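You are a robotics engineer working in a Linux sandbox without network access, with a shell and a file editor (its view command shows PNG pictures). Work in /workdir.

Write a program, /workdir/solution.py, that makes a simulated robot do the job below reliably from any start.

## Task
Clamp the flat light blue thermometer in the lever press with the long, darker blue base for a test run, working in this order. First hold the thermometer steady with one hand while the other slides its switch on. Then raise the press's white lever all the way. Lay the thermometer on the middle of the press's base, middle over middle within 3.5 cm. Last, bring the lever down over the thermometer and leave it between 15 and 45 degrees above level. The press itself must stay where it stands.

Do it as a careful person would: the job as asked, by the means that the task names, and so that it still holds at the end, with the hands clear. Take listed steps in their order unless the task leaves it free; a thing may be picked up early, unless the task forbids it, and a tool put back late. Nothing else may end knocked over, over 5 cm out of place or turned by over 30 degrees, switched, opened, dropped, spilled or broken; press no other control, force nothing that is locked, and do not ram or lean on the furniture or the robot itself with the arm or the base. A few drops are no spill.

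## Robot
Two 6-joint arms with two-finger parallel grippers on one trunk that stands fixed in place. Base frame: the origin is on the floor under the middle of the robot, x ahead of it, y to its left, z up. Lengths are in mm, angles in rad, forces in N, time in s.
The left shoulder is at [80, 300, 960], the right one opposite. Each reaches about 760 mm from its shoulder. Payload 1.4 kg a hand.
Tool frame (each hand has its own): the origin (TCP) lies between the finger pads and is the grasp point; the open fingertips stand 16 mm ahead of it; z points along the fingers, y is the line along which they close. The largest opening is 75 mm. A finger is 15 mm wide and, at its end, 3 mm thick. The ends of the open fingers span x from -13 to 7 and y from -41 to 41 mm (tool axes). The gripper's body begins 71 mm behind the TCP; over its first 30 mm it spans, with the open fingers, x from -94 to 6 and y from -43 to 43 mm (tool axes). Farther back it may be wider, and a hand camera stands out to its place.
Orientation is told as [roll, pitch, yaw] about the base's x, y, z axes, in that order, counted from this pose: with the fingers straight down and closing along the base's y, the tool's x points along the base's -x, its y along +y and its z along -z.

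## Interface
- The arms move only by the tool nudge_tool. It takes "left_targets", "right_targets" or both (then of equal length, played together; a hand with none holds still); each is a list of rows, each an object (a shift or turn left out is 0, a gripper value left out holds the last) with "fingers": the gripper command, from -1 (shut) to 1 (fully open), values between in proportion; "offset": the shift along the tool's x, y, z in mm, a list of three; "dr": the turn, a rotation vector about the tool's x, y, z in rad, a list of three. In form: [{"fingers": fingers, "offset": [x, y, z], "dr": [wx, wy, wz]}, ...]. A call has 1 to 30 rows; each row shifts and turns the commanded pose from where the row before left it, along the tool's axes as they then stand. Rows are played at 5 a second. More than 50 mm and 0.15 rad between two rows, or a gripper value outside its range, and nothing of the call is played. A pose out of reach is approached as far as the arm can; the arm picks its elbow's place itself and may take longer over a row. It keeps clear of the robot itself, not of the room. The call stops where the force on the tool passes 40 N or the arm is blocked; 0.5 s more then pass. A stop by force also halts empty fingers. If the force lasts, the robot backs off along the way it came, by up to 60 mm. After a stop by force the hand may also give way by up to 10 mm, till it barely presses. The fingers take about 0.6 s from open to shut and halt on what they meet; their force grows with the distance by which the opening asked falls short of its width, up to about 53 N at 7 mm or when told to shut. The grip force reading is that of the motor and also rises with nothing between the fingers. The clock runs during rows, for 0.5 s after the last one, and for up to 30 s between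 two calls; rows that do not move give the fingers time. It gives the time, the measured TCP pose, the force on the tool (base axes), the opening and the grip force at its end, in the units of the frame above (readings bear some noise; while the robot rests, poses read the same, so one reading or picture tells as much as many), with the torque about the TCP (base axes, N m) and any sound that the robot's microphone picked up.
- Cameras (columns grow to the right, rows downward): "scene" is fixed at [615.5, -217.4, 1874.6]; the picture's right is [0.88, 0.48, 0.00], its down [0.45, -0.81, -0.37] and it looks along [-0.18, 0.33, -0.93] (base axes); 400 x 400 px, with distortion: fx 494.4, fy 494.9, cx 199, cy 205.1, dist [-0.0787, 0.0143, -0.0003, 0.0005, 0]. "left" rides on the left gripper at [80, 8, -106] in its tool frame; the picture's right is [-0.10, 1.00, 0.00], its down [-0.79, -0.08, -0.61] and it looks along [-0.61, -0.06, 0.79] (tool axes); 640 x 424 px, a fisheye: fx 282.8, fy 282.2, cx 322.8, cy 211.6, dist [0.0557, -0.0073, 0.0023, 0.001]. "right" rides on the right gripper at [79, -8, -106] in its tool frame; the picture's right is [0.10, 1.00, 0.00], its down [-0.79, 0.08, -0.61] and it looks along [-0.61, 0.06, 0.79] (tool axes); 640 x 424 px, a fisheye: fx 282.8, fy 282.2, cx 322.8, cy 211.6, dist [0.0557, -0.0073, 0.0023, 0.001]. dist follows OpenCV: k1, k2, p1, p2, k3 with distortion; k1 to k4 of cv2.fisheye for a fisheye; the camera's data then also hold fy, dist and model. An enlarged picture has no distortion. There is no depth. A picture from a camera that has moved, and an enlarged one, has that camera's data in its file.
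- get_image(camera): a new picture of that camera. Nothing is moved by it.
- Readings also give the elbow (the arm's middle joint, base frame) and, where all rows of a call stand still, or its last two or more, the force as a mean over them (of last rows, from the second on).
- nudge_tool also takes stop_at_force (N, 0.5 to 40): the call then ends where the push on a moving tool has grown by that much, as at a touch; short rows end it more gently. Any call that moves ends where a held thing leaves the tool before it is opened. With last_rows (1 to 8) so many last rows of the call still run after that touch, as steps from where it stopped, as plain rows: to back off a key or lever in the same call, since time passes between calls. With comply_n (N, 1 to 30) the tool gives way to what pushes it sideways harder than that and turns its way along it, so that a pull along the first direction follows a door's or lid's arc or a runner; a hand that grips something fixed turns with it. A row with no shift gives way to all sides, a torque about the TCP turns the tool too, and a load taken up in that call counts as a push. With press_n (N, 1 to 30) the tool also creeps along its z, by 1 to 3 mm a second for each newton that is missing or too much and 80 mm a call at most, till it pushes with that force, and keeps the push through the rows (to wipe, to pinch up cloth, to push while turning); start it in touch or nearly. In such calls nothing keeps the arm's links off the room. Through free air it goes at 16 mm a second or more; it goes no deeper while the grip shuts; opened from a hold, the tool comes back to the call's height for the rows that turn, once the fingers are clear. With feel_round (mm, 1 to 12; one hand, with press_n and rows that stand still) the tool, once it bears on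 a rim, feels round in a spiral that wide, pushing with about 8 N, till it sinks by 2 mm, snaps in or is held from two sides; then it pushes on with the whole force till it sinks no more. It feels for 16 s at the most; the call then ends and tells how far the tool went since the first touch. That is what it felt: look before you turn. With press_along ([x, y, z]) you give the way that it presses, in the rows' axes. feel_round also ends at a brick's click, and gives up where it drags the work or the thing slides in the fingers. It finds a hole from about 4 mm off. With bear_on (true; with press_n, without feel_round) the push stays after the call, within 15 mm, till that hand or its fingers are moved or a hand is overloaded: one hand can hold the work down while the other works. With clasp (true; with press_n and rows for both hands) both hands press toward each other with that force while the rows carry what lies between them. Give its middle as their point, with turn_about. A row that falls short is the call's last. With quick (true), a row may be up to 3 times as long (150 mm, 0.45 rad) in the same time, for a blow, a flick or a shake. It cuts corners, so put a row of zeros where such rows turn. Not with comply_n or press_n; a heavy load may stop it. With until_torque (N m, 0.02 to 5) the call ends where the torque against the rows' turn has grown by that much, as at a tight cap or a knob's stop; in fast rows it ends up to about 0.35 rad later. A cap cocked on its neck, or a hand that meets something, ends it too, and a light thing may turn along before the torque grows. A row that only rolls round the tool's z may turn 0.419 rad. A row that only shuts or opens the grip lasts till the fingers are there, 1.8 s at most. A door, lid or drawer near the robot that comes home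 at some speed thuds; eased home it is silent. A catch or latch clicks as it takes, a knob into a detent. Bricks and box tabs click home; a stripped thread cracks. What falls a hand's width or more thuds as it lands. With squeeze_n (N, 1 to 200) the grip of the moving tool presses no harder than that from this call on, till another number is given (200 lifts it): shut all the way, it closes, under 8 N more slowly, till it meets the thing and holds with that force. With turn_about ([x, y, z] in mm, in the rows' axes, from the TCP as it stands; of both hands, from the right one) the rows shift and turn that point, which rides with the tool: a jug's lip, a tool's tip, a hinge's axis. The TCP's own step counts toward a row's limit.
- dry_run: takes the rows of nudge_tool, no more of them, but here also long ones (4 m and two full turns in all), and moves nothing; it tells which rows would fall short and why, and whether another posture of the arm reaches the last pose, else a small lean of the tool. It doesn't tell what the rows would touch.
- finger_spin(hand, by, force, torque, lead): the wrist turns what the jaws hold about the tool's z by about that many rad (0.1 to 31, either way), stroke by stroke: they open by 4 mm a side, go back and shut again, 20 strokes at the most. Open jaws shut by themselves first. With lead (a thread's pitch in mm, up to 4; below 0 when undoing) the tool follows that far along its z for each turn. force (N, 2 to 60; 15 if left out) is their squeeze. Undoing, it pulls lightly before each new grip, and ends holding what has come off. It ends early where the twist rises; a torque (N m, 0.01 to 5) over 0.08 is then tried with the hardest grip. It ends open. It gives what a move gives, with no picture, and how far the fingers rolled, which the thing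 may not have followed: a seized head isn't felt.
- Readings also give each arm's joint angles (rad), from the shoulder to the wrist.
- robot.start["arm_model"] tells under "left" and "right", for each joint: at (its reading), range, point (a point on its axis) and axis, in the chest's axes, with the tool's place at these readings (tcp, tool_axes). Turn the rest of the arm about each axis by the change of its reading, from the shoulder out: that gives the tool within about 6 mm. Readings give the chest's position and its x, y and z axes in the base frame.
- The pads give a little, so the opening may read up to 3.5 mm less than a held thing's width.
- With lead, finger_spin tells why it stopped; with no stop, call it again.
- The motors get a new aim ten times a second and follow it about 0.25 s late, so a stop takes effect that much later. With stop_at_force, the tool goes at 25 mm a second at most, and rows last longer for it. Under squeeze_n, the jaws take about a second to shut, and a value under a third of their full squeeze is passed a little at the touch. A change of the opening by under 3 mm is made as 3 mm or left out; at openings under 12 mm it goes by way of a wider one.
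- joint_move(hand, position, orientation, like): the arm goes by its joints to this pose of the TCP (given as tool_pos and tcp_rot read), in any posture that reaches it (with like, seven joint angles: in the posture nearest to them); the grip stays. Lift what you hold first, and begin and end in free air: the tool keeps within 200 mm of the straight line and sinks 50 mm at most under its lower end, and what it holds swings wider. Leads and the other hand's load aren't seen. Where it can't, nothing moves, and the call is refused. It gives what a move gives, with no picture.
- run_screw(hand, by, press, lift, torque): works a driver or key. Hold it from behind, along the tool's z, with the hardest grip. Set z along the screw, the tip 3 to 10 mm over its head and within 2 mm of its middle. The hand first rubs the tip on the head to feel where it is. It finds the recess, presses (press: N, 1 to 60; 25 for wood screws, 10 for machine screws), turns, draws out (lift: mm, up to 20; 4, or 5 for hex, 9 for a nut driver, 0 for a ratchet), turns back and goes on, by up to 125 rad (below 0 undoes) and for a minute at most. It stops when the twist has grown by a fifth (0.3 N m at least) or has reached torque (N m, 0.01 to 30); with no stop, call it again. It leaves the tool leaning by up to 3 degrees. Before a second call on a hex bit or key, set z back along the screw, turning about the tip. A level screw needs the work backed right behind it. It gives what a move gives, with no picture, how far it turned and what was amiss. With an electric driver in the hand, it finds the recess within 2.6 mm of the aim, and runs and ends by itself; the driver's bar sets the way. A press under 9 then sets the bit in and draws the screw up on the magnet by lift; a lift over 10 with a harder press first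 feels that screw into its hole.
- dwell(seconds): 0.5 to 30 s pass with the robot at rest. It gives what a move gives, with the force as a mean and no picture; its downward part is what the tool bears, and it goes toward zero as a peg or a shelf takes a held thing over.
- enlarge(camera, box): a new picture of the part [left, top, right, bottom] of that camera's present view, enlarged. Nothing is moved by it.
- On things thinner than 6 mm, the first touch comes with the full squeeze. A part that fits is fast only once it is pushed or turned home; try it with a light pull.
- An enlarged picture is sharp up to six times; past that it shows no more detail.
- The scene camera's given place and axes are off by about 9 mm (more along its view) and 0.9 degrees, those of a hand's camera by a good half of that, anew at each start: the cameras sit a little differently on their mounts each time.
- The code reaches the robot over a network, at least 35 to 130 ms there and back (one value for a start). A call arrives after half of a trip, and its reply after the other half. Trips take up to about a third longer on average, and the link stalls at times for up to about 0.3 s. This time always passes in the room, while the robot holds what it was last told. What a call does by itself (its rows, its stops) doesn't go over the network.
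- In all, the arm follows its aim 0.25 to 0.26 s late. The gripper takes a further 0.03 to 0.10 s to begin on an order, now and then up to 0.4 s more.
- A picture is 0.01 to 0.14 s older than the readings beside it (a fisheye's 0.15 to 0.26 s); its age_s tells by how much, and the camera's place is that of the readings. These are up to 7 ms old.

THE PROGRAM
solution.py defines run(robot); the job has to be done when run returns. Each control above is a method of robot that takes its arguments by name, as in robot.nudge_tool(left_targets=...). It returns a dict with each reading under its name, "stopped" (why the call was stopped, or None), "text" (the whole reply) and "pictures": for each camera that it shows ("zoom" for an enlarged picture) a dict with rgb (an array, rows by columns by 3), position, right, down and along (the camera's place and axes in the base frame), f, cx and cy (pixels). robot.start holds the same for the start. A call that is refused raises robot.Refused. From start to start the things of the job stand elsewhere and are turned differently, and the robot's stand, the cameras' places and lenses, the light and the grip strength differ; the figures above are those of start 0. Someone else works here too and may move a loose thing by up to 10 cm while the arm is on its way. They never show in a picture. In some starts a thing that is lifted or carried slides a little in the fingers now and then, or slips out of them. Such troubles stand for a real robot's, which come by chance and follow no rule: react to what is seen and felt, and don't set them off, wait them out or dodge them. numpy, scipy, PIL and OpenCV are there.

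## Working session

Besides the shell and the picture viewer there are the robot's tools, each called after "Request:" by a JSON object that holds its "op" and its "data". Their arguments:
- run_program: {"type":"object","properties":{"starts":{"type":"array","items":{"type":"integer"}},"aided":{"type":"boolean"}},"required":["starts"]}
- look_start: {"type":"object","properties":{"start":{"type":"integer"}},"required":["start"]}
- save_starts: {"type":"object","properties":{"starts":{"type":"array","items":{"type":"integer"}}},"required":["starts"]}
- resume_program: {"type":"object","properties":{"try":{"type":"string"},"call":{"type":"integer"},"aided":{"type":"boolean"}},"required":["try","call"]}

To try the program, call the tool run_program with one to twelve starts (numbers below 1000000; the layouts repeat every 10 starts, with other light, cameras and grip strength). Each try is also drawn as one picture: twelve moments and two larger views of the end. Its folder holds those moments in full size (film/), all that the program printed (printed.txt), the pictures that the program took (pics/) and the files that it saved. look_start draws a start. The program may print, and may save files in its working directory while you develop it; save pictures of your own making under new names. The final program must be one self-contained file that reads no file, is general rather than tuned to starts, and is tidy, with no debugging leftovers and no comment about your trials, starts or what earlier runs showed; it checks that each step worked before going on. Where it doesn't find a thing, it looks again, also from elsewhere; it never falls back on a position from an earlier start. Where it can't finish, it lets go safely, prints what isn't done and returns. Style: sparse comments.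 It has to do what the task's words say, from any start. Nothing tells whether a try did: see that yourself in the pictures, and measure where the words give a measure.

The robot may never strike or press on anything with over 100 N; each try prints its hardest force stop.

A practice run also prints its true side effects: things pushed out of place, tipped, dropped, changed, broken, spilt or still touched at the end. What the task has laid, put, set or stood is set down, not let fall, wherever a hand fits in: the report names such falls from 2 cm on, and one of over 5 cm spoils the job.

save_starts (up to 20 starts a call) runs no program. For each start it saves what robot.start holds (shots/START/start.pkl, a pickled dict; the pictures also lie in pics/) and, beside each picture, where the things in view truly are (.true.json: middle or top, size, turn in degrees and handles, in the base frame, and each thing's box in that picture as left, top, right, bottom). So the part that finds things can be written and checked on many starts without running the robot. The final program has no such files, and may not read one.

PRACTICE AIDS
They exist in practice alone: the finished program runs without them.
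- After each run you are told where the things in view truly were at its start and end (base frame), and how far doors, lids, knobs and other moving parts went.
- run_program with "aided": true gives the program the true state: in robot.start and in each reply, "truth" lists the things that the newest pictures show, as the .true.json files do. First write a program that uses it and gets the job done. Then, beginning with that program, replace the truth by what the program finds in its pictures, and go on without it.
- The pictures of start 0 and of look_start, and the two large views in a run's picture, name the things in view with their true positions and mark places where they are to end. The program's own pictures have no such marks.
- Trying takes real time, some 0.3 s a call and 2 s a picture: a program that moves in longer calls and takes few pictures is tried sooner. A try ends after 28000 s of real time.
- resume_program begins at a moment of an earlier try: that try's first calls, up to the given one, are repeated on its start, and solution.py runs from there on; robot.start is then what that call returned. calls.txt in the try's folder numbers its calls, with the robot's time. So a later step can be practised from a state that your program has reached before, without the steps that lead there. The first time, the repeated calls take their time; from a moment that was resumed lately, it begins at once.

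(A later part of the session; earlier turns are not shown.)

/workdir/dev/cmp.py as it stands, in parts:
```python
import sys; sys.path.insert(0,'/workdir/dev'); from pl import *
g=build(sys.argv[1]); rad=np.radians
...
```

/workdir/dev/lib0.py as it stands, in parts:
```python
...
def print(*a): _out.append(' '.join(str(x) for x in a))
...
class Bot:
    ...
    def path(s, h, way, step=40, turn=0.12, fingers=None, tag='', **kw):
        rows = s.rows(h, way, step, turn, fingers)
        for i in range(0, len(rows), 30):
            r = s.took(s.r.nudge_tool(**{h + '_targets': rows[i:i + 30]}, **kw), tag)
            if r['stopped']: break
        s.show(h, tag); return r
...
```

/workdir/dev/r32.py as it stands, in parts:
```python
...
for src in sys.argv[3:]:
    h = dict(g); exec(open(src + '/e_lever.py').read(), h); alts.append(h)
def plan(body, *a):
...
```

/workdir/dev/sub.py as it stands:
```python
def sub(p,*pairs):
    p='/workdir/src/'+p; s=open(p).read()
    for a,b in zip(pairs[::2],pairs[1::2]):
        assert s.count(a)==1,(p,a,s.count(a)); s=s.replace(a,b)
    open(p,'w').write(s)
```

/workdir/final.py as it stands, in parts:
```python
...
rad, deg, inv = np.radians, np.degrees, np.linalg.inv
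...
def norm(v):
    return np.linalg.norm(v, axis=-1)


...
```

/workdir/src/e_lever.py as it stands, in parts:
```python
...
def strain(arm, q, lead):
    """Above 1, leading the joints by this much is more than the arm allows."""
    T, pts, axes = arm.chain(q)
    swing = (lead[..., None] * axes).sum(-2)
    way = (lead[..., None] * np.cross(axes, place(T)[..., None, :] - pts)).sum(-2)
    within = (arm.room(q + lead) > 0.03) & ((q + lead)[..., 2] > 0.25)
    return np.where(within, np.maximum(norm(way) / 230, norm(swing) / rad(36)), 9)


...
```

```bash
cd /workdir && python - <<'E'
import sys
sys.path.insert(0,'/workdir/dev')
from sub import sub
sub('e_lever.py', "np.where(within, np.maximum(norm(way) / 230, norm(swing) / rad(36)), 9)", "np.where(within, np.max([norm(way) / 230, norm(swing) / rad(36), np.abs(lead[..., 1]) / rad(10)], 0), 9)")
E
grep -n "rad(36)" src/e_lever.py; python dev/final.py && cp final.py solution.py && python -m py_compile solution.py && grep -n -E "say\(|truth|\.info|open\(|pickle" solution.py; wc solution.py; cp final.py /tmp/final_043.py
```

```text
20:    return np.where(within, np.max([norm(way) / 230, norm(swing) / rad(36), np.abs(lead[..., 1]) / rad(10)], 0), 9)
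1635 lines; longest [(128, 752), (128, 928), (128, 1546), (129, 931), (130, 566), (130, 677), (130, 933), (130, 1529)]
 1635 10263 82449 solution.py
```

Request:
{"op": "run_program", "data": {"starts": [350,351,352,353,354,355,356,357,358,359], "aided": false}}

```text
start 350: the program ran to its end; ended at 829 s after 488 calls; force stops 0; side effects: none; picture: runs/043_start350/film.png
truly, at the start (base frame, mm): bath thermometer middle [591.0, -47.0, 891.0], turned -90.0 degrees; bath thermometer switch middle [556.0, -41.0, 907.0], slid to 0.0 (shut 0.0, open 13.0); pill crusher lever middle [577.0, 121.0, 926.0], turned to -0.0 degrees (shut 0.0, open 80.0); pill crusher middle [572.0, 123.0, 910.0], turned -22.0 degrees; brush cup middle [548.0, -530.0, 928.0], turned 0.0 degrees; press-on nail holder middle [678.0, 280.0, 894.0], turned -90.0 degrees; heated hair brush switch middle [698.0, -271.0, 916.0], slid to -0.0 (shut 0.0, open 13.0); powder brush middle [520.0, -650.0, 888.0], turned 0.0 degrees; comb middle [683.0, -450.0, 883.0], turned -90.0 degrees; heat mat middle [698.0, -180.0, 881.0], turned -90.0 degrees; nail lamp start button middle [693.0, 415.0, 968.0], slid to -0.0 (shut 0.0, open 3.0); heated hair brush middle [698.0, -180.0, 901.0], turned -90.0 degrees; left vanity bench cupboard door middle [437.0, 380.0, 495.0], turned to 0.0 degrees (shut 0.0, open 94.0); press-on nail holder middle [733.0, 280.0, 894.0], turned -90.0 degrees; powder brush middle [520.0, -685.0, 888.0], turned 0.0 degrees
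truly, at the end (base frame, mm): bath thermometer middle [550.0, 122.0, 905.0], turned -61.0 degrees; bath thermometer switch middle [523.0, 99.0, 921.0], slid to 13.0 (shut 0.0, open 13.0); pill crusher lever middle [579.0, 103.0, 968.0], turned to 31.6 degrees (shut 0.0, open 80.0); pill crusher middle [566.0, 111.0, 910.0], turned -30.0 degrees; brush cup middle [548.0, -530.0, 928.0], turned 0.0 degrees; powder brush middle [520.0, -650.0, 888.0], turned 0.0 degrees; nail lamp start button middle [693.0, 415.0, 968.0], slid to -0.0 (shut 0.0, open 3.0); powder brush middle [520.0, -685.0, 888.0], turned 0.0 degrees; press-on nail holder middle [678.0, 280.0, 894.0], turned -90.0 degrees; comb middle [683.0, -450.0, 883.0], turned -90.0 degrees; heated hair brush switch middle [698.0, -271.0, 916.0], slid to -0.0 (shut 0.0, open 13.0)
truly, parts that move: bath thermometer switch slides from 0 (shut) to 13 (open) mm: 0 at the start, 0 to 13 on the way, 13 at the end; pill crusher lever turns from 0 (shut) to 80 (open) degrees: -0 at the start, -0 to 80 on the way, 31.6 at the end; heated hair brush switch slides from 0 (shut) to 13 (open) mm: -0 at the start, -0 to -0 on the way, -0 at the end; nail lamp start button slides from 0 (shut) to 3 (open) mm: -0 at the start, -0 to -0 on the way, -0 at the end; left vanity bench cupboard door turns from 0 (shut) to 94 (open) degrees: 0 at the start, 0 to 0 on the way, 0 at the end; powder compact lid turns from 0 (shut) to 125 (open) degrees: -0 at the start, -0 to -0 on the way, -0 at the end; make-up mirror switch slides from 0 (shut) to 13 (open) mm: 0 at the start, 0 to 0 on the way, 0 at the end; brush washer start button slides from 0 (shut) to 3 (open) mm: -0 at the start, -0 to -0 on the way, -0 at the end

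start 351: the program ran to its end; ended at 661 s after 392 calls; force stops 0; side effects: none; picture: runs/043_start351/film.png
truly, at the start (base frame, mm): bath thermometer middle [540.0, -86.0, 891.0], turned -90.0 degrees; bath thermometer switch middle [505.0, -80.0, 907.0], slid to 0.0 (shut 0.0, open 13.0); pill crusher lever middle [574.0, 188.0, 926.0], turned to -0.0 degrees (shut 0.0, open 80.0); pill crusher middle [572.0, 193.0, 910.0], turned -64.0 degrees; brush cup middle [548.0, -480.0, 928.0], turned 0.0 degrees; powder brush middle [520.0, -600.0, 888.0], turned 0.0 degrees; press-on nail holder middle [678.0, 330.0, 894.0], turned -90.0 degrees; powder brush middle [520.0, -635.0, 888.0], turned 0.0 degrees; comb middle [683.0, -400.0, 883.0], turned -90.0 degrees; heated hair brush switch middle [698.0, -221.0, 916.0], slid to -0.0 (shut 0.0, open 13.0); heat mat middle [698.0, -130.0, 881.0], turned -90.0 degrees; press-on nail holder middle [733.0, 330.0, 894.0], turned -90.0 degrees; nail lamp start button middle [693.0, 465.0, 968.0], slid to -0.0 (shut 0.0, open 3.0); left vanity bench cupboard door middle [437.0, 430.0, 495.0], turned to 0.0 degrees (shut 0.0, open 94.0); heated hair brush middle [698.0, -130.0, 901.0], turned -90.0 degrees
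truly, at the end (base frame, mm): bath thermometer middle [573.0, 209.0, 905.0], turned -81.0 degrees; bath thermometer switch middle [540.0, 196.0, 921.0], slid to 13.0 (shut 0.0, open 13.0); pill crusher lever middle [582.0, 180.0, 969.0], turned to 32.8 degrees (shut 0.0, open 80.0); pill crusher middle [574.0, 194.0, 910.0], turned -60.0 degrees; brush cup middle [548.0, -480.0, 928.0], turned 0.0 degrees; powder brush middle [520.0, -600.0, 888.0], turned 0.0 degrees; powder brush middle [520.0, -635.0, 888.0], turned 0.0 degrees; press-on nail holder middle [678.0, 330.0, 894.0], turned -90.0 degrees; comb middle [683.0, -400.0, 883.0], turned -90.0 degrees; heated hair brush switch middle [698.0, -221.0, 916.0], slid to -0.0 (shut 0.0, open 13.0); press-on nail holder middle [733.0, 330.0, 894.0], turned -90.0 degrees
truly, parts that move: bath thermometer switch slides from 0 (shut) to 13 (open) mm: 0 at the start, 0 to 13 on the way, 13 at the end; pill crusher lever turns from 0 (shut) to 80 (open) degrees: -0 at the start, -0 to 80 on the way, 32.8 at the end; heated hair brush switch slides from 0 (shut) to 13 (open) mm: -0 at the start, -0 to -0 on the way, -0 at the end; nail lamp start button slides from 0 (shut) to 3 (open) mm: -0 at the start, -0 to -0 on the way, -0 at the end; left vanity bench cupboard door turns from 0 (shut) to 94 (open) degrees: 0 at the start, 0 to 0 on the way, 0 at the end; powder compact lid turns from 0 (shut) to 125 (open) degrees: -0 at the start, -0 to -0 on the way, -0 at the end; make-up mirror switch slides from 0 (shut) to 13 (open) mm: 0 at the start, 0 to 0 on the way, 0 at the end; brush washer start button slides from 0 (shut) to 3 (open) mm: -0 at the start, -0 to -0 on the way, -0 at the end

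start 352: the program ran to its end; ended at 535 s after 319 calls; force stops 0; side effects: none; picture: runs/043_start352/film.png
truly, at the start (base frame, mm): bath thermometer middle [473.0, -78.0, 891.0], turned -90.0 degrees; bath thermometer switch middle [438.0, -72.0, 907.0], slid to 0.0 (shut 0.0, open 13.0); pill crusher lever middle [485.0, 167.0, 926.0], turned to -0.0 degrees (shut 0.0, open 80.0); pill crusher middle [489.0, 163.0, 910.0], turned 134.0 degrees; brush cup middle [498.0, -480.0, 928.0], turned 0.0 degrees; press-on nail holder middle [628.0, 330.0, 894.0], turned -90.0 degrees; powder brush middle [470.0, -600.0, 888.0], turned 0.0 degrees; comb middle [633.0, -400.0, 883.0], turned -90.0 degrees; heated hair brush switch middle [648.0, -221.0, 916.0], slid to -0.0 (shut 0.0, open 13.0); powder brush middle [470.0, -635.0, 888.0], turned 0.0 degrees; press-on nail holder middle [683.0, 330.0, 894.0], turned -90.0 degrees; heat mat middle [648.0, -130.0, 881.0], turned -90.0 degrees; nail lamp start button middle [643.0, 465.0, 968.0], slid to -0.0 (shut 0.0, open 3.0); heated hair brush middle [648.0, -130.0, 901.0], turned -90.0 degrees; left vanity bench cupboard door middle [387.0, 430.0, 495.0], turned to 0.0 degrees (shut 0.0, open 94.0); nail lamp middle [673.0, 510.0, 922.0], turned -90.0 degrees
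truly, at the end (base frame, mm): bath thermometer middle [503.0, 154.0, 905.0], turned -68.0 degrees; bath thermometer switch middle [473.0, 134.0, 921.0], slid to 13.0 (shut 0.0, open 13.0); pill crusher lever middle [480.0, 178.0, 970.0], turned to 33.3 degrees (shut 0.0, open 80.0); pill crusher middle [491.0, 166.0, 910.0], turned 133.0 degrees; brush cup middle [498.0, -480.0, 928.0], turned 0.0 degrees; powder brush middle [470.0, -600.0, 888.0], turned 0.0 degrees; powder brush middle [470.0, -635.0, 888.0], turned 0.0 degrees; press-on nail holder middle [628.0, 330.0, 894.0], turned -90.0 degrees; nail lamp start button middle [643.0, 465.0, 968.0], slid to -0.0 (shut 0.0, open 3.0); comb middle [633.0, -400.0, 883.0], turned -90.0 degrees; press-on nail holder middle [683.0, 330.0, 894.0], turned -90.0 degrees; heated hair brush switch middle [648.0, -221.0, 916.0], slid to -0.0 (shut 0.0, open 13.0); nail lamp middle [673.0, 510.0, 922.0], turned -90.0 degrees; nail polish cap middle [646.0, 665.0, 936.0], turned -63.0 degrees; heat mat middle [648.0, -130.0, 881.0], turned -90.0 degrees
truly, parts that move: bath thermometer switch slides from 0 (shut) to 13 (open) mm: 0 at the start, 0 to 13 on the way, 13 at the end; pill crusher lever turns from 0 (shut) to 80 (open) degrees: -0 at the start, -0 to 80 on the way, 33.3 at the end; heated hair brush switch slides from 0 (shut) to 13 (open) mm: -0 at the start, -0 to -0 on the way, -0 at the end; nail lamp start button slides from 0 (shut) to 3 (open) mm: -0 at the start, -0 to -0 on the way, -0 at the end; left vanity bench cupboard door turns from 0 (shut) to 94 (open) degrees: 0 at the start, 0 to 0 on the way, 0 at the end; powder compact lid turns from 0 (shut) to 125 (open) degrees: -0 at the start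, -0 to -0 on the way, -0 at the end; brush washer start button slides from 0 (shut) to 3 (open) mm: -0 at the start, -0 to -0 on the way, -0 at the end; make-up mirror switch slides from 0 (shut) to 13 (open) mm: 0 at the start, 0 to 0 on the way, 0 at the end

start 353: the program ran to its end; ended at 619 s after 350 calls; force stops 0; side effects: none; picture: runs/043_start353/film.png
truly, at the start (base frame, mm): bath thermometer middle [559.0, -109.0, 891.0], turned -90.0 degrees; bath thermometer switch middle [524.0, -103.0, 907.0], slid to 0.0 (shut 0.0, open 13.0); pill crusher lever middle [560.0, 37.0, 926.0], turned to -0.0 degrees (shut 0.0, open 80.0); pill crusher middle [555.0, 36.0, 910.0], turned 13.0 degrees; press-on nail holder middle [728.0, 230.0, 894.0], turned -90.0 degrees; brush cup middle [598.0, -580.0, 928.0], turned 0.0 degrees; heated hair brush switch middle [748.0, -321.0, 916.0], slid to -0.0 (shut 0.0, open 13.0); heat mat middle [748.0, -230.0, 881.0], turned -90.0 degrees; nail lamp start button middle [743.0, 365.0, 968.0], slid to -0.0 (shut 0.0, open 3.0); heated hair brush middle [748.0, -230.0, 901.0], turned -90.0 degrees; press-on nail holder middle [783.0, 230.0, 894.0], turned -90.0 degrees; comb middle [733.0, -500.0, 883.0], turned -90.0 degrees; left vanity bench cupboard door middle [487.0, 330.0, 495.0], turned to 0.0 degrees (shut 0.0, open 94.0); nail lamp middle [773.0, 410.0, 922.0], turned -90.0 degrees; powder brush middle [570.0, -700.0, 888.0], turned 0.0 degrees; right vanity bench cupboard door middle [487.0, -130.0, 495.0], turned to 0.0 degrees (shut 0.0, open 94.0)
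truly, at the end (base frame, mm): bath thermometer middle [538.0, 33.0, 905.0], turned 163.0 degrees; bath thermometer switch middle [542.0, 69.0, 921.0], slid to 13.0 (shut 0.0, open 13.0); pill crusher lever middle [573.0, 42.0, 968.0], turned to 31.9 degrees (shut 0.0, open 80.0); pill crusher middle [558.0, 39.0, 910.0], turned 12.0 degrees; brush cup middle [598.0, -580.0, 928.0], turned 0.0 degrees; nail lamp start button middle [743.0, 365.0, 968.0], slid to -0.0 (shut 0.0, open 3.0); heated hair brush switch middle [748.0, -321.0, 916.0], slid to -0.0 (shut 0.0, open 13.0); powder brush middle [570.0, -700.0, 888.0], turned 0.0 degrees; press-on nail holder middle [728.0, 230.0, 894.0], turned -90.0 degrees; comb middle [733.0, -500.0, 883.0], turned -90.0 degrees; nail lamp middle [773.0, 410.0, 922.0], turned -90.0 degrees; nail polish cap middle [746.0, 565.0, 936.0], turned -63.0 degrees; powder brush middle [570.0, -735.0, 888.0], turned 0.0 degrees; heat mat middle [748.0, -230.0, 881.0], turned -90.0 degrees; nail polish bottle middle [746.0, 565.0, 905.0], turned -63.0 degrees; heated hair brush middle [748.0, -230.0, 901.0], turned -90.0 degrees
truly, parts that move: bath thermometer switch slides from 0 (shut) to 13 (open) mm: 0 at the start, 0 to 13 on the way, 13 at the end; pill crusher lever turns from 0 (shut) to 80 (open) degrees: -0 at the start, -0 to 80 on the way, 31.9 at the end; heated hair brush switch slides from 0 (shut) to 13 (open) mm: -0 at the start, -0 to -0 on the way, -0 at the end; nail lamp start button slides from 0 (shut) to 3 (open) mm: -0 at the start, -0 to -0 on the way, -0 at the end; left vanity bench cupboard door turns from 0 (shut) to 94 (open) degrees: 0 at the start, 0 to 0 on the way, 0 at the end; right vanity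 bench cupboard door turns from 0 (shut) to 94 (open) degrees: 0 at the start, 0 to 0 on the way, 0 at the end; powder compact lid turns from 0 (shut) to 125 (open) degrees: -0 at the start, -0 to -0 on the way, -0 at the end; felt bit turns from 0 (shut) to 360 (open) degrees: -0 at the start, -0 to -0 on the way, -0 at the end

start 354: the program ran to its end; ended at 578 s after 317 calls; force stops 0; side effects: none; picture: runs/043_start354/film.png
truly, at the start (base frame, mm): bath thermometer middle [505.0, -115.0, 891.0], turned -90.0 degrees; bath thermometer switch middle [470.0, -109.0, 907.0], slid to 0.0 (shut 0.0, open 13.0); pill crusher lever middle [490.0, 35.0, 926.0], turned to -0.0 degrees (shut 0.0, open 80.0); pill crusher middle [488.0, 40.0, 910.0], turned -72.0 degrees; brush cup middle [498.0, -480.0, 928.0], turned 0.0 degrees; press-on nail holder middle [628.0, 330.0, 894.0], turned -90.0 degrees; powder brush middle [470.0, -600.0, 888.0], turned 0.0 degrees; comb middle [633.0, -400.0, 883.0], turned -90.0 degrees; heated hair brush switch middle [648.0, -221.0, 916.0], slid to -0.0 (shut 0.0, open 13.0); powder brush middle [470.0, -635.0, 888.0], turned 0.0 degrees; press-on nail holder middle [683.0, 330.0, 894.0], turned -90.0 degrees; nail lamp start button middle [643.0, 465.0, 968.0], slid to -0.0 (shut 0.0, open 3.0); heat mat middle [648.0, -130.0, 881.0], turned -90.0 degrees; heated hair brush middle [648.0, -130.0, 901.0], turned -90.0 degrees; left vanity bench cupboard door middle [387.0, 430.0, 495.0], turned to 0.0 degrees (shut 0.0, open 94.0); nail lamp middle [673.0, 510.0, 922.0], turned -90.0 degrees
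truly, at the end (base frame, mm): bath thermometer middle [483.0, 57.0, 905.0], turned 100.0 degrees; bath thermometer switch middle [516.0, 70.0, 921.0], slid to 13.0 (shut 0.0, open 13.0); pill crusher lever middle [491.0, 26.0, 967.0], turned to 31.0 degrees (shut 0.0, open 80.0); pill crusher middle [487.0, 40.0, 910.0], turned -74.0 degrees; brush cup middle [498.0, -480.0, 928.0], turned 0.0 degrees; powder brush middle [470.0, -600.0, 888.0], turned 0.0 degrees; powder brush middle [470.0, -635.0, 888.0], turned 0.0 degrees; press-on nail holder middle [628.0, 330.0, 894.0], turned -90.0 degrees; nail lamp start button middle [643.0, 465.0, 968.0], slid to -0.0 (shut 0.0, open 3.0); comb middle [633.0, -400.0, 883.0], turned -90.0 degrees; press-on nail holder middle [683.0, 330.0, 894.0], turned -90.0 degrees; nail lamp middle [673.0, 510.0, 922.0], turned -90.0 degrees; heated hair brush switch middle [648.0, -221.0, 916.0], slid to -0.0 (shut 0.0, open 13.0)
truly, parts that move: bath thermometer switch slides from 0 (shut) to 13 (open) mm: 0 at the start, 0 to 13 on the way, 13 at the end; pill crusher lever turns from 0 (shut) to 80 (open) degrees: -0 at the start, -0 to 80 on the way, 31 at the end; heated hair brush switch slides from 0 (shut) to 13 (open) mm: -0 at the start, -0 to -0 on the way, -0 at the end; nail lamp start button slides from 0 (shut) to 3 (open) mm: -0 at the start, -0 to -0 on the way, -0 at the end; left vanity bench cupboard door turns from 0 (shut) to 94 (open) degrees: 0 at the start, 0 to 0 on the way, 0 at the end; powder compact lid turns from 0 (shut) to 125 (open) degrees: -0 at the start, -0 to -0 on the way, -0 at the end; brush washer start button slides from 0 (shut) to 3 (open) mm: -0 at the start, -0 to -0 on the way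, -0 at the end; felt bit turns from 0 (shut) to 360 (open) degrees: -0 at the start, -0 to -0 on the way, -0 at the end

start 355: the program ran to its end; ended at 674 s after 399 calls; force stops 0; side effects: none; picture: runs/043_start355/film.png
truly, at the start (base frame, mm): bath thermometer middle [545.0, -128.0, 891.0], turned -90.0 degrees; bath thermometer switch middle [510.0, -122.0, 907.0], slid to 0.0 (shut 0.0, open 13.0); pill crusher lever middle [541.0, 144.0, 926.0], turned to -0.0 degrees (shut 0.0, open 80.0); pill crusher middle [542.0, 139.0, 910.0], turned 104.0 degrees; brush cup middle [498.0, -480.0, 928.0], turned 0.0 degrees; press-on nail holder middle [628.0, 330.0, 894.0], turned -90.0 degrees; powder brush middle [470.0, -600.0, 888.0], turned 0.0 degrees; comb middle [633.0, -400.0, 883.0], turned -90.0 degrees; heated hair brush switch middle [648.0, -221.0, 916.0], slid to -0.0 (shut 0.0, open 13.0); powder brush middle [470.0, -635.0, 888.0], turned 0.0 degrees; press-on nail holder middle [683.0, 330.0, 894.0], turned -90.0 degrees; nail lamp start button middle [643.0, 465.0, 968.0], slid to -0.0 (shut 0.0, open 3.0); heat mat middle [648.0, -130.0, 881.0], turned -90.0 degrees; heated hair brush middle [648.0, -130.0, 901.0], turned -90.0 degrees; nail lamp middle [673.0, 510.0, 922.0], turned -90.0 degrees; left vanity bench cupboard door middle [387.0, 430.0, 495.0], turned to 0.0 degrees (shut 0.0, open 94.0)
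truly, at the end (base frame, mm): bath thermometer middle [553.0, 132.0, 905.0], turned -65.0 degrees; bath thermometer switch middle [524.0, 111.0, 921.0], slid to 13.0 (shut 0.0, open 13.0); pill crusher lever middle [543.0, 158.0, 965.0], turned to 29.2 degrees (shut 0.0, open 80.0); pill crusher middle [547.0, 145.0, 910.0], turned 105.0 degrees; brush cup middle [498.0, -480.0, 928.0], turned 0.0 degrees; powder brush middle [470.0, -600.0, 888.0], turned 0.0 degrees; powder brush middle [470.0, -635.0, 888.0], turned 0.0 degrees; comb middle [633.0, -400.0, 883.0], turned -90.0 degrees; nail lamp start button middle [643.0, 465.0, 968.0], slid to -0.0 (shut 0.0, open 3.0); press-on nail holder middle [628.0, 330.0, 894.0], turned -90.0 degrees; heated hair brush switch middle [648.0, -221.0, 916.0], slid to -0.0 (shut 0.0, open 13.0); press-on nail holder middle [683.0, 330.0, 894.0], turned -90.0 degrees; nail lamp middle [673.0, 510.0, 922.0], turned -90.0 degrees; heat mat middle [648.0, -130.0, 881.0], turned -90.0 degrees; heated hair brush middle [648.0, -130.0, 901.0], turned -90.0 degrees
truly, parts that move: bath thermometer switch slides from 0 (shut) to 13 (open) mm: 0 at the start, 0 to 13 on the way, 13 at the end; pill crusher lever turns from 0 (shut) to 80 (open) degrees: -0 at the start, -0 to 80 on the way, 29.2 at the end; heated hair brush switch slides from 0 (shut) to 13 (open) mm: -0 at the start, -0 to -0 on the way, -0 at the end; nail lamp start button slides from 0 (shut) to 3 (open) mm: -0 at the start, -0 to -0 on the way, -0 at the end; left vanity bench cupboard door turns from 0 (shut) to 94 (open) degrees: 0 at the start, 0 to 0 on the way, 0 at the end; powder compact lid turns from 0 (shut) to 125 (open) degrees: -0 at the start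, -0 to -0 on the way, -0 at the end; make-up mirror switch slides from 0 (shut) to 13 (open) mm: 0 at the start, 0 to 0 on the way, 0 at the end; brush washer start button slides from 0 (shut) to 3 (open) mm: -0 at the start, -0 to -0 on the way, -0 at the end

start 356: the program ran to its end; ended at 561 s after 332 calls; force stops 0; side effects: none; picture: runs/043_start356/film.png
truly, at the start (base frame, mm): bath thermometer middle [535.0, -257.0, 891.0], turned -90.0 degrees; bath thermometer switch middle [500.0, -251.0, 907.0], slid to 0.0 (shut 0.0, open 13.0); pill crusher lever middle [546.0, 5.0, 926.0], turned to -0.0 degrees (shut 0.0, open 80.0); pill crusher middle [541.0, 2.0, 910.0], turned 29.0 degrees; brush cup middle [548.0, -580.0, 928.0], turned 0.0 degrees; press-on nail holder middle [678.0, 230.0, 894.0], turned -90.0 degrees; heated hair brush switch middle [698.0, -321.0, 916.0], slid to -0.0 (shut 0.0, open 13.0); heat mat middle [698.0, -230.0, 881.0], turned -90.0 degrees; nail lamp start button middle [693.0, 365.0, 968.0], slid to -0.0 (shut 0.0, open 3.0); heated hair brush middle [698.0, -230.0, 901.0], turned -90.0 degrees; left vanity bench cupboard door middle [437.0, 330.0, 495.0], turned to 0.0 degrees (shut 0.0, open 94.0); comb middle [683.0, -500.0, 883.0], turned -90.0 degrees; press-on nail holder middle [733.0, 230.0, 894.0], turned -90.0 degrees; powder brush middle [520.0, -700.0, 888.0], turned 0.0 degrees; nail lamp middle [723.0, 410.0, 922.0], turned -90.0 degrees; right vanity bench cupboard door middle [437.0, -130.0, 495.0], turned to 0.0 degrees (shut 0.0, open 94.0)
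truly, at the end (base frame, mm): bath thermometer middle [528.0, -7.0, 905.0], turned 177.0 degrees; bath thermometer switch middle [523.0, 28.0, 921.0], slid to 13.0 (shut 0.0, open 13.0); pill crusher lever middle [561.0, 8.0, 970.0], turned to 33.5 degrees (shut 0.0, open 80.0); pill crusher middle [547.0, 1.0, 910.0], turned 26.0 degrees; brush cup middle [548.0, -580.0, 928.0], turned 0.0 degrees; nail lamp start button middle [693.0, 365.0, 968.0], slid to -0.0 (shut 0.0, open 3.0); powder brush middle [520.0, -700.0, 888.0], turned 0.0 degrees; heated hair brush switch middle [698.0, -321.0, 916.0], slid to -0.0 (shut 0.0, open 13.0); press-on nail holder middle [678.0, 230.0, 894.0], turned -90.0 degrees; comb middle [683.0, -500.0, 883.0], turned -90.0 degrees; powder brush middle [520.0, -735.0, 888.0], turned 0.0 degrees; nail lamp middle [723.0, 410.0, 922.0], turned -90.0 degrees; nail polish cap middle [696.0, 565.0, 936.0], turned -63.0 degrees; heat mat middle [698.0, -230.0, 881.0], turned -90.0 degrees; heated hair brush middle [698.0, -230.0, 901.0], turned -90.0 degrees
truly, parts that move: bath thermometer switch slides from 0 (shut) to 13 (open) mm: 0 at the start, 0 to 13 on the way, 13 at the end; pill crusher lever turns from 0 (shut) to 80 (open) degrees: -0 at the start, -0 to 78.7 on the way, 33.5 at the end; heated hair brush switch slides from 0 (shut) to 13 (open) mm: -0 at the start, -0 to -0 on the way, -0 at the end; nail lamp start button slides from 0 (shut) to 3 (open) mm: -0 at the start, -0 to -0 on the way, -0 at the end; left vanity bench cupboard door turns from 0 (shut) to 94 (open) degrees: 0 at the start, 0 to 0 on the way, 0 at the end; right vanity bench cupboard door turns from 0 (shut) to 94 (open) degrees: 0 at the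 start, 0 to 0 on the way, 0 at the end; powder compact lid turns from 0 (shut) to 125 (open) degrees: -0 at the start, -0 to -0 on the way, -0 at the end; brush washer start button slides from 0 (shut) to 3 (open) mm: -0 at the start, -0 to -0 on the way, -0 at the end

start 357: the program ran to its end; ended at 492 s after 272 calls; force stops 0; side effects: none; picture: runs/043_start357/film.png
truly, at the start (base frame, mm): bath thermometer middle [545.0, -65.0, 891.0], turned -90.0 degrees; bath thermometer switch middle [510.0, -59.0, 907.0], slid to 0.0 (shut 0.0, open 13.0); pill crusher lever middle [519.0, 58.0, 926.0], turned to -0.0 degrees (shut 0.0, open 80.0); pill crusher middle [514.0, 56.0, 910.0], turned 22.0 degrees; brush cup middle [548.0, -530.0, 928.0], turned 0.0 degrees; press-on nail holder middle [678.0, 280.0, 894.0], turned -90.0 degrees; heated hair brush switch middle [698.0, -271.0, 916.0], slid to -0.0 (shut 0.0, open 13.0); powder brush middle [520.0, -650.0, 888.0], turned 0.0 degrees; comb middle [683.0, -450.0, 883.0], turned -90.0 degrees; heat mat middle [698.0, -180.0, 881.0], turned -90.0 degrees; nail lamp start button middle [693.0, 415.0, 968.0], slid to -0.0 (shut 0.0, open 3.0); heated hair brush middle [698.0, -180.0, 901.0], turned -90.0 degrees; left vanity bench cupboard door middle [437.0, 380.0, 495.0], turned to 0.0 degrees (shut 0.0, open 94.0); press-on nail holder middle [733.0, 280.0, 894.0], turned -90.0 degrees; powder brush middle [520.0, -685.0, 888.0], turned 0.0 degrees
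truly, at the end (base frame, mm): bath thermometer middle [490.0, 63.0, 905.0], turned 178.0 degrees; bath thermometer switch middle [484.0, 98.0, 921.0], slid to 13.0 (shut 0.0, open 13.0); pill crusher lever middle [528.0, 63.0, 969.0], turned to 32.3 degrees (shut 0.0, open 80.0); pill crusher middle [514.0, 57.0, 910.0], turned 22.0 degrees; brush cup middle [548.0, -530.0, 928.0], turned 0.0 degrees; powder brush middle [520.0, -650.0, 888.0], turned 0.0 degrees; powder brush middle [520.0, -685.0, 888.0], turned 0.0 degrees; nail lamp start button middle [693.0, 415.0, 968.0], slid to -0.0 (shut 0.0, open 3.0); comb middle [683.0, -450.0, 883.0], turned -90.0 degrees; heated hair brush switch middle [698.0, -271.0, 916.0], slid to -0.0 (shut 0.0, open 13.0); press-on nail holder middle [678.0, 280.0, 894.0], turned -90.0 degrees; heat mat middle [698.0, -180.0, 881.0], turned -90.0 degrees; heated hair brush middle [698.0, -180.0, 901.0], turned -90.0 degrees; nail lamp middle [723.0, 460.0, 922.0], turned -90.0 degrees
truly, parts that move: bath thermometer switch slides from 0 (shut) to 13 (open) mm: 0 at the start, 0 to 13 on the way, 13 at the end; pill crusher lever turns from 0 (shut) to 80 (open) degrees: -0 at the start, -0 to 80 on the way, 32.3 at the end; heated hair brush switch slides from 0 (shut) to 13 (open) mm: -0 at the start, -0 to -0 on the way, -0 at the end; nail lamp start button slides from 0 (shut) to 3 (open) mm: -0 at the start, -0 to -0 on the way, -0 at the end; left vanity bench cupboard door turns from 0 (shut) to 94 (open) degrees: 0 at the start, 0 to 0 on the way, 0 at the end; powder compact lid turns from 0 (shut) to 125 (open) degrees: -0 at the start, -0 to -0 on the way, -0 at the end; felt bit turns from 0 (shut) to 360 (open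) degrees: -0 at the start, -0 to -0 on the way, -0 at the end; brush washer start button slides from 0 (shut) to 3 (open) mm: -0 at the start, -0 to -0 on the way, -0 at the end

start 358: the program ran to its end; ended at 450 s after 288 calls; force stops 0; side effects: none; picture: runs/043_start358/film.png
truly, at the start (base frame, mm): bath thermometer middle [628.0, -113.0, 891.0], turned -90.0 degrees; bath thermometer switch middle [593.0, -107.0, 907.0], slid to 0.0 (shut 0.0, open 13.0); pill crusher lever middle [614.0, 81.0, 926.0], turned to -0.0 degrees (shut 0.0, open 80.0); pill crusher middle [609.0, 78.0, 910.0], turned 35.0 degrees; brush cup middle [598.0, -530.0, 928.0], turned 0.0 degrees; press-on nail holder middle [728.0, 280.0, 894.0], turned -90.0 degrees; heated hair brush switch middle [748.0, -271.0, 916.0], slid to -0.0 (shut 0.0, open 13.0); comb middle [733.0, -450.0, 883.0], turned -90.0 degrees; heat mat middle [748.0, -180.0, 881.0], turned -90.0 degrees; nail lamp start button middle [743.0, 415.0, 968.0], slid to -0.0 (shut 0.0, open 3.0); heated hair brush middle [748.0, -180.0, 901.0], turned -90.0 degrees; powder brush middle [570.0, -650.0, 888.0], turned 0.0 degrees; press-on nail holder middle [783.0, 280.0, 894.0], turned -90.0 degrees; left vanity bench cupboard door middle [487.0, 380.0, 495.0], turned to 0.0 degrees (shut 0.0, open 94.0); powder brush middle [570.0, -685.0, 888.0], turned 0.0 degrees; nail lamp middle [773.0, 460.0, 922.0], turned -90.0 degrees
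truly, at the end (base frame, mm): bath thermometer middle [597.0, 74.0, 905.0], turned -145.0 degrees; bath thermometer switch middle [571.0, 99.0, 921.0], slid to 13.0 (shut 0.0, open 13.0); pill crusher lever middle [624.0, 88.0, 971.0], turned to 34.2 degrees (shut 0.0, open 80.0); pill crusher middle [610.0, 78.0, 910.0], turned 34.0 degrees; brush cup middle [598.0, -530.0, 928.0], turned 0.0 degrees; nail lamp start button middle [743.0, 415.0, 968.0], slid to -0.0 (shut 0.0, open 3.0); powder brush middle [570.0, -650.0, 888.0], turned 0.0 degrees; press-on nail holder middle [728.0, 280.0, 894.0], turned -90.0 degrees; comb middle [733.0, -450.0, 883.0], turned -90.0 degrees; powder brush middle [570.0, -685.0, 888.0], turned 0.0 degrees; heated hair brush switch middle [748.0, -271.0, 916.0], slid to -0.0 (shut 0.0, open 13.0); nail lamp middle [773.0, 460.0, 922.0], turned -90.0 degrees; press-on nail holder middle [783.0, 280.0, 894.0], turned -90.0 degrees; heat mat middle [748.0, -180.0, 881.0], turned -90.0 degrees; heated hair brush middle [748.0, -180.0, 901.0], turned -90.0 degrees; nail polish cap middle [746.0, 615.0, 936.0], turned -63.0 degrees
truly, parts that move: bath thermometer switch slides from 0 (shut) to 13 (open) mm: 0 at the start, 0 to 13 on the way, 13 at the end; pill crusher lever turns from 0 (shut) to 80 (open) degrees: -0 at the start, -0 to 79.3 on the way, 34.2 at the end; heated hair brush switch slides from 0 (shut) to 13 (open) mm: -0 at the start, -0 to -0 on the way, -0 at the end; nail lamp start button slides from 0 (shut) to 3 (open) mm: -0 at the start, -0 to -0 on the way, -0 at the end; left vanity bench cupboard door turns from 0 (shut) to 94 (open) degrees: 0 at the start, 0 to 0 on the way, 0 at the end; powder compact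 lid turns from 0 (shut) to 125 (open) degrees: -0 at the start, -0 to -0 on the way, -0 at the end; felt bit turns from 0 (shut) to 360 (open) degrees: -0 at the start, -0 to -0 on the way, -0 at the end; brush washer start button slides from 0 (shut) to 3 (open) mm: -0 at the start, -0 to -0 on the way, -0 at the end

start 359: the program ran to its end; ended at 534 s after 292 calls; force stops 0; side effects: none; picture: runs/043_start359/film.png
truly, at the start (base frame, mm): bath thermometer middle [445.0, -59.0, 891.0], turned -90.0 degrees; bath thermometer switch middle [410.0, -53.0, 907.0], slid to 0.0 (shut 0.0, open 13.0); pill crusher lever middle [483.0, 103.0, 926.0], turned to -0.0 degrees (shut 0.0, open 80.0); pill crusher middle [480.0, 98.0, 910.0], turned 57.0 degrees; press-on nail holder middle [628.0, 230.0, 894.0], turned -90.0 degrees; brush cup middle [498.0, -580.0, 928.0], turned 0.0 degrees; heated hair brush switch middle [648.0, -321.0, 916.0], slid to -0.0 (shut 0.0, open 13.0); heat mat middle [648.0, -230.0, 881.0], turned -90.0 degrees; heated hair brush middle [648.0, -230.0, 901.0], turned -90.0 degrees; nail lamp start button middle [643.0, 365.0, 968.0], slid to -0.0 (shut 0.0, open 3.0); comb middle [633.0, -500.0, 883.0], turned -90.0 degrees; press-on nail holder middle [683.0, 230.0, 894.0], turned -90.0 degrees; nail lamp middle [673.0, 410.0, 922.0], turned -90.0 degrees; left vanity bench cupboard door middle [387.0, 330.0, 495.0], turned to 0.0 degrees (shut 0.0, open 94.0); powder brush middle [470.0, -700.0, 888.0], turned 0.0 degrees; nail polish bottle middle [646.0, 565.0, 905.0], turned -63.0 degrees
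truly, at the end (base frame, mm): bath thermometer middle [471.0, 86.0, 905.0], turned -114.0 degrees; bath thermometer switch middle [436.0, 94.0, 921.0], slid to 13.0 (shut 0.0, open 13.0); pill crusher lever middle [489.0, 112.0, 970.0], turned to 33.0 degrees (shut 0.0, open 80.0); pill crusher middle [479.0, 98.0, 910.0], turned 56.0 degrees; brush cup middle [498.0, -580.0, 928.0], turned 0.0 degrees; nail lamp start button middle [643.0, 365.0, 968.0], slid to -0.0 (shut 0.0, open 3.0); comb middle [633.0, -500.0, 883.0], turned -90.0 degrees; press-on nail holder middle [628.0, 230.0, 894.0], turned -90.0 degrees; heat mat middle [648.0, -230.0, 881.0], turned -90.0 degrees; powder brush middle [470.0, -700.0, 888.0], turned 0.0 degrees; heated hair brush middle [648.0, -230.0, 901.0], turned -90.0 degrees; nail lamp middle [673.0, 410.0, 922.0], turned -90.0 degrees; nail polish cap middle [646.0, 565.0, 936.0], turned -63.0 degrees; nail polish bottle middle [646.0, 565.0, 905.0], turned -63.0 degrees; powder brush middle [470.0, -735.0, 888.0], turned 0.0 degrees; press-on nail holder middle [683.0, 230.0, 894.0], turned -90.0 degrees
truly, parts that move: bath thermometer switch slides from 0 (shut) to 13 (open) mm: 0 at the start, 0 to 13 on the way, 13 at the end; pill crusher lever turns from 0 (shut) to 80 (open) degrees: -0 at the start, -0 to 80 on the way, 33 at the end; heated hair brush switch slides from 0 (shut) to 13 (open) mm: -0 at the start, -0 to -0 on the way, -0 at the end; nail lamp start button slides from 0 (shut) to 3 (open) mm: -0 at the start, -0 to -0 on the way, -0 at the end; left vanity bench cupboard door turns from 0 (shut) to 94 (open) degrees: 0 at the start, 0 to 0 on the way, 0 at the end; powder compact lid turns from 0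 (shut) to 125 (open) degrees: -0 at the start, -0 to -0 on the way, -0 at the end; make-up mirror switch slides from 0 (shut) to 13 (open) mm: 0 at the start, 0 to 0 on the way, 0 at the end; brush washer start button slides from 0 (shut) to 3 (open) mm: -0 at the start, -0 to -0 on the way, -0 at the end
```

```bash
cd /workdir; for d in runs/043_start35*; do echo "$d printed=[$(cat $d/printed.txt)] same=$(cmp -s $d/solution.py solution.py && echo yes)"; done; head -20 runs/043_start350/calls.txt | cut -c1-220; grep -i -c -E "stopp|block|slip|left the|thud" runs/043_start35*/calls.txt; grep -i -h -E "stopp|block|slip|left the|thud" runs/043_start35*/calls.txt | cut -c1-240 | head -30
```

```text
runs/043_start350 printed=[] same=yes
runs/043_start351 printed=[] same=yes
runs/043_start352 printed=[] same=yes
runs/043_start353 printed=[] same=yes
runs/043_start354 printed=[] same=yes
runs/043_start355 printed=[] same=yes
runs/043_start356 printed=[] same=yes
runs/043_start357 printed=[] same=yes
runs/043_start358 printed=[] same=yes
runs/043_start359 printed=[] same=yes
1 2.1 s nudge_tool
2 2.9 s joint_move
3 3.6 s joint_move
4 3.7 s get_image
5 5.0 s enlarge
6 5.5 s get_image
7 6.2 s enlarge
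8 6.6 s get_image
9 9.6 s nudge_tool
10 9.7 s get_image
11 14.4 s nudge_tool
12 19.4 s nudge_tool
13 19.4 s get_image
14 25.9 s nudge_tool
15 26.0 s enlarge
16 26.4 s enlarge
17 33.0 s nudge_tool
18 37.2 s nudge_tool
19 37.3 s get_image
20 38.6 s nudge_tool
runs/043_start350/calls.txt:0
runs/043_start351/calls.txt:0
runs/043_start352/calls.txt:0
runs/043_start353/calls.txt:0
runs/043_start354/calls.txt:0
runs/043_start355/calls.txt:0
runs/043_start356/calls.txt:0
runs/043_start357/calls.txt:0
runs/043_start358/calls.txt:0
runs/043_start359/calls.txt:0
```

View /workdir/runs/043_start350/film.png

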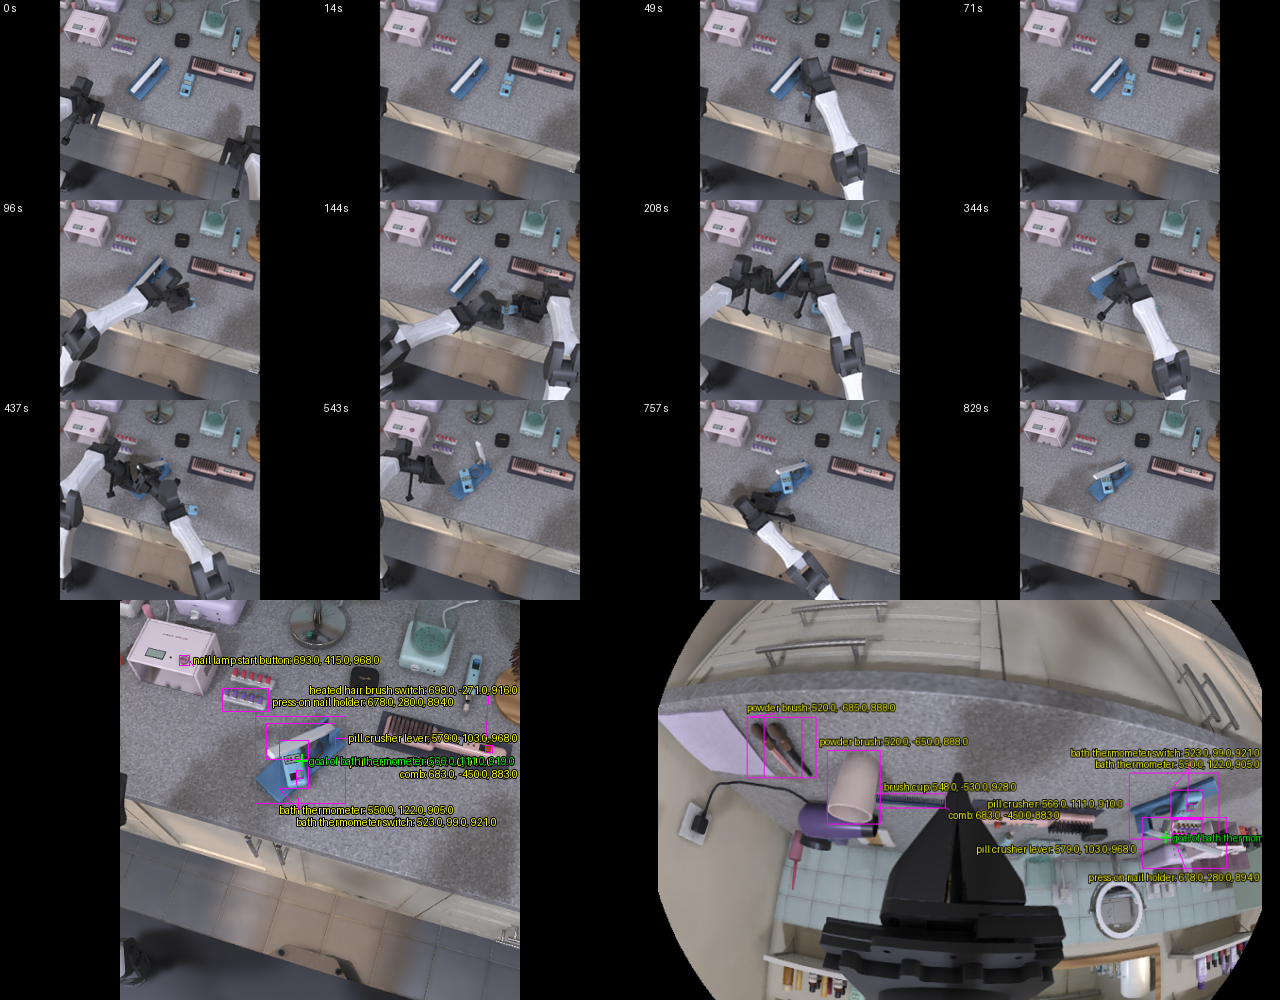

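View /workdir/runs/043_start356/film.png

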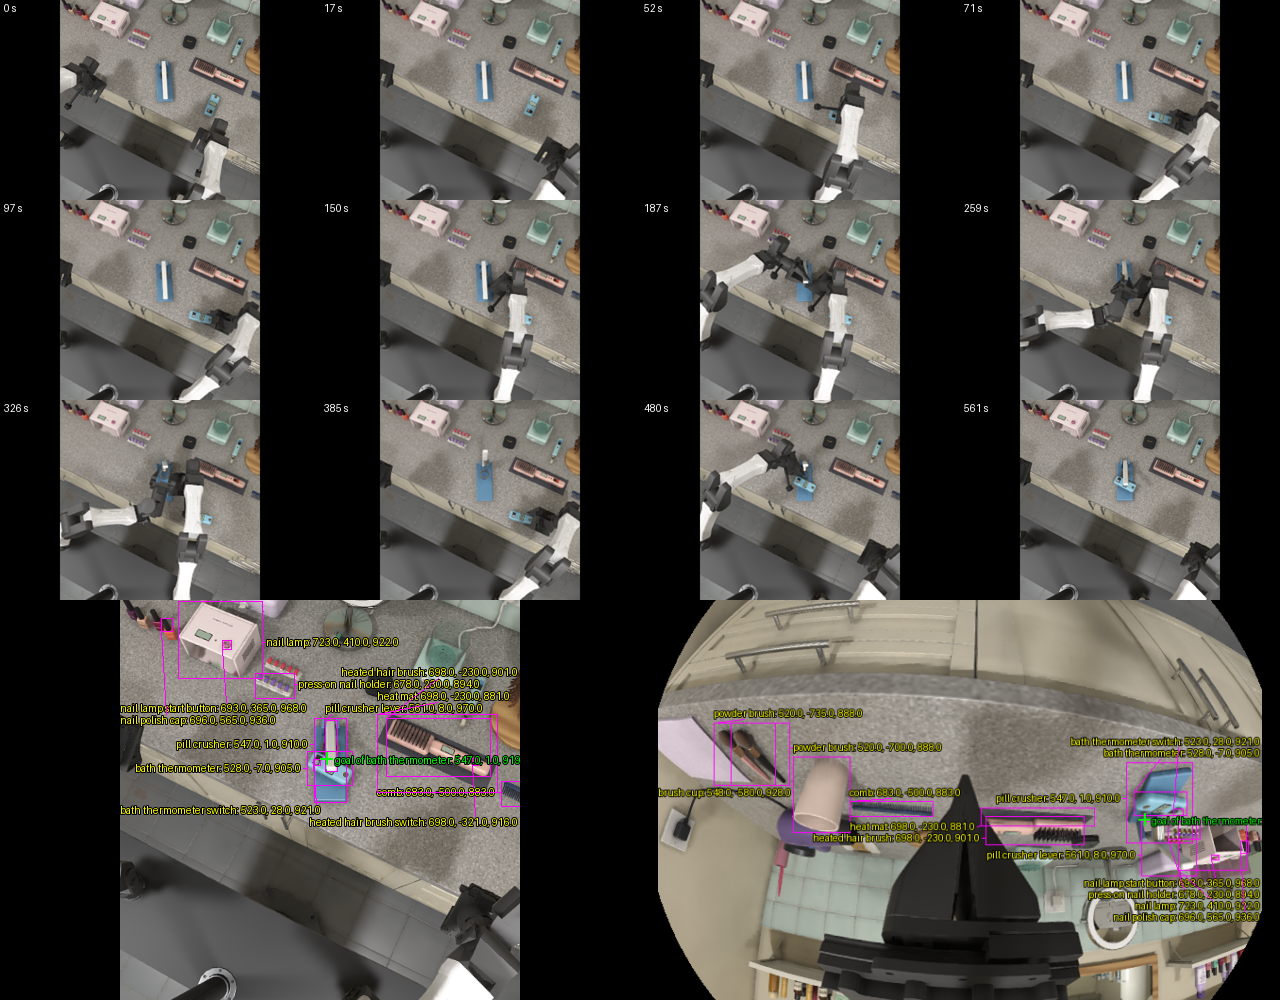

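```bash
cd /workdir && python - <<'E'
import numpy as np
R={350:((572,123,-22),(566,111,-30),(550,122)),351:((572,193,-64),(574,194,-60),(573,209)),352:((489,163,134),(491,166,133),(503,154)),
353:((555,36,13),(558,39,12),(538,33)),354:((488,40,-72),(487,40,-74),(483,57)),355:((542,139,104),(547,145,105),(553,132)),
356:((541,2,29),(547,1,26),(528,-7)),357:((514,56,22),(514,57,22),(490,63)),358:((609,78,35),(610,78,34),(597,74)),359:((480,98,57),(479,98,56),(471,86))}
for k,(a,b,t) in R.items(): print(k,'off-middle %.1f'%np.hypot(b[0]-t[0],b[1]-t[1]),'press shift %.1f'%np.hypot(b[0]-a[0],b[1]-a[1]),'turn',b[2]-a[2])
E
grep -n -E "#" solution.py | cut -c1-170; grep -n -E "print\(|open\(|import |truth|say\(" solution.py
```

```text
350 off-middle 19.4 press shift 13.4 turn -8
351 off-middle 15.0 press shift 2.2 turn 4
352 off-middle 17.0 press shift 3.6 turn -1
353 off-middle 20.9 press shift 4.2 turn -1
354 off-middle 17.5 press shift 1.0 turn -2
355 off-middle 14.3 press shift 7.8 turn 1
356 off-middle 20.6 press shift 6.1 turn -3
357 off-middle 24.7 press shift 1.0 turn 0
358 off-middle 13.6 press shift 1.0 turn -1
359 off-middle 14.4 press shift 1.0 turn -1
21:# ---------------------------------------------------------------- geometry
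87:# ---------------------------------------------------------------- arms
90:SLACK = rad([0.2, 0.1, 0.2, 0.28, 0.27, 0.3])  # lag by friction with no load
91:HEFT = np.array([0, 29, 21, 7, 7, 7])  # the weight that each joint carries, as if it hung from the hand
92:FLEX = np.array([0.1, 0.095, 0.1, 0.05, 0.05, 0.06])  # unread bend for each unit of lag
165:# ---------------------------------------------------------------- shapes
167:# Balls (x, y, z, radius) in the tool frame; a finger's y counts from its pad.
176:# Balls on the arm: link, share of its length, height over it, radius.
200:# Both things have their origin under their middle. The press's x points to its hinge,
201:# the thermometer's x away from its switch, which slides along -y.
301:# ---------------------------------------------------------------- seeing
319:        self.clear = np.pad(np.full_like(blue, 1000)[2:-2, 2:-2], 2)  # how far the view is free of the robot
369:# What is estimated: the errors of the arms and cameras, the counter's height and the two things.
377:FOOTPRINT = vec(*grid([-46, -23, 0, 23, 46], [-13, 13]), 11)  # the thermometer as balls of radius 11
485:        # Glare may wash out the thermometer's marks; a lever edge of any contrast is easily matched.
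518:                if kind == 'thermometer' and k < len(edges):  # bluer than the counter, less so than the press
576:            # A thing that has stayed in its place tells the errors of this camera and its arm.
626:# ---------------------------------------------------------------- moving
854:# ---------------------------------------------------------------- planning the lever
858:# slant: how far the force on the lever may be turned from its arc toward the vertical; spots: where the base is held
911:    friction = np.where(lean < rad(40), 0.55, 0.1)  # leaning further, the fingers touch with their smooth sides
958:    # A grip across the lever's corners rolls the press.
981:            # The robot also keeps the arms' aims apart, and these lie far beyond the hands.
1007:# ---------------------------------------------------------------- planning the thermometer
1126:    cost[0, q[0, :, 2] < 0.25 + 0.2 * (body.setbacks % 3)] = np.inf  # after a failure, no grip at full stretch
1170:# ---------------------------------------------------------------- the job
1180:    # Finding things
1275:    # The thermometer
1346:            if onto_base:  # stop short of the base and see how low the thermometer hangs
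1433:    # The lever
1508:                # To the arms, a sliding press feels like a turning lever.
1524:                # Whatever gives way, a soft arm follows it far: so the force grows slowly.
1595:    # The whole
2:import re
3:from collections import namedtuple
4:from contextlib import suppress
6:import cv2
7:import numpy as np
8:from scipy.spatial.transform import Rotation
1635:        print(f"Not done: {', '.join(name for name, _, _ in to_do)} ({failure}).")
```

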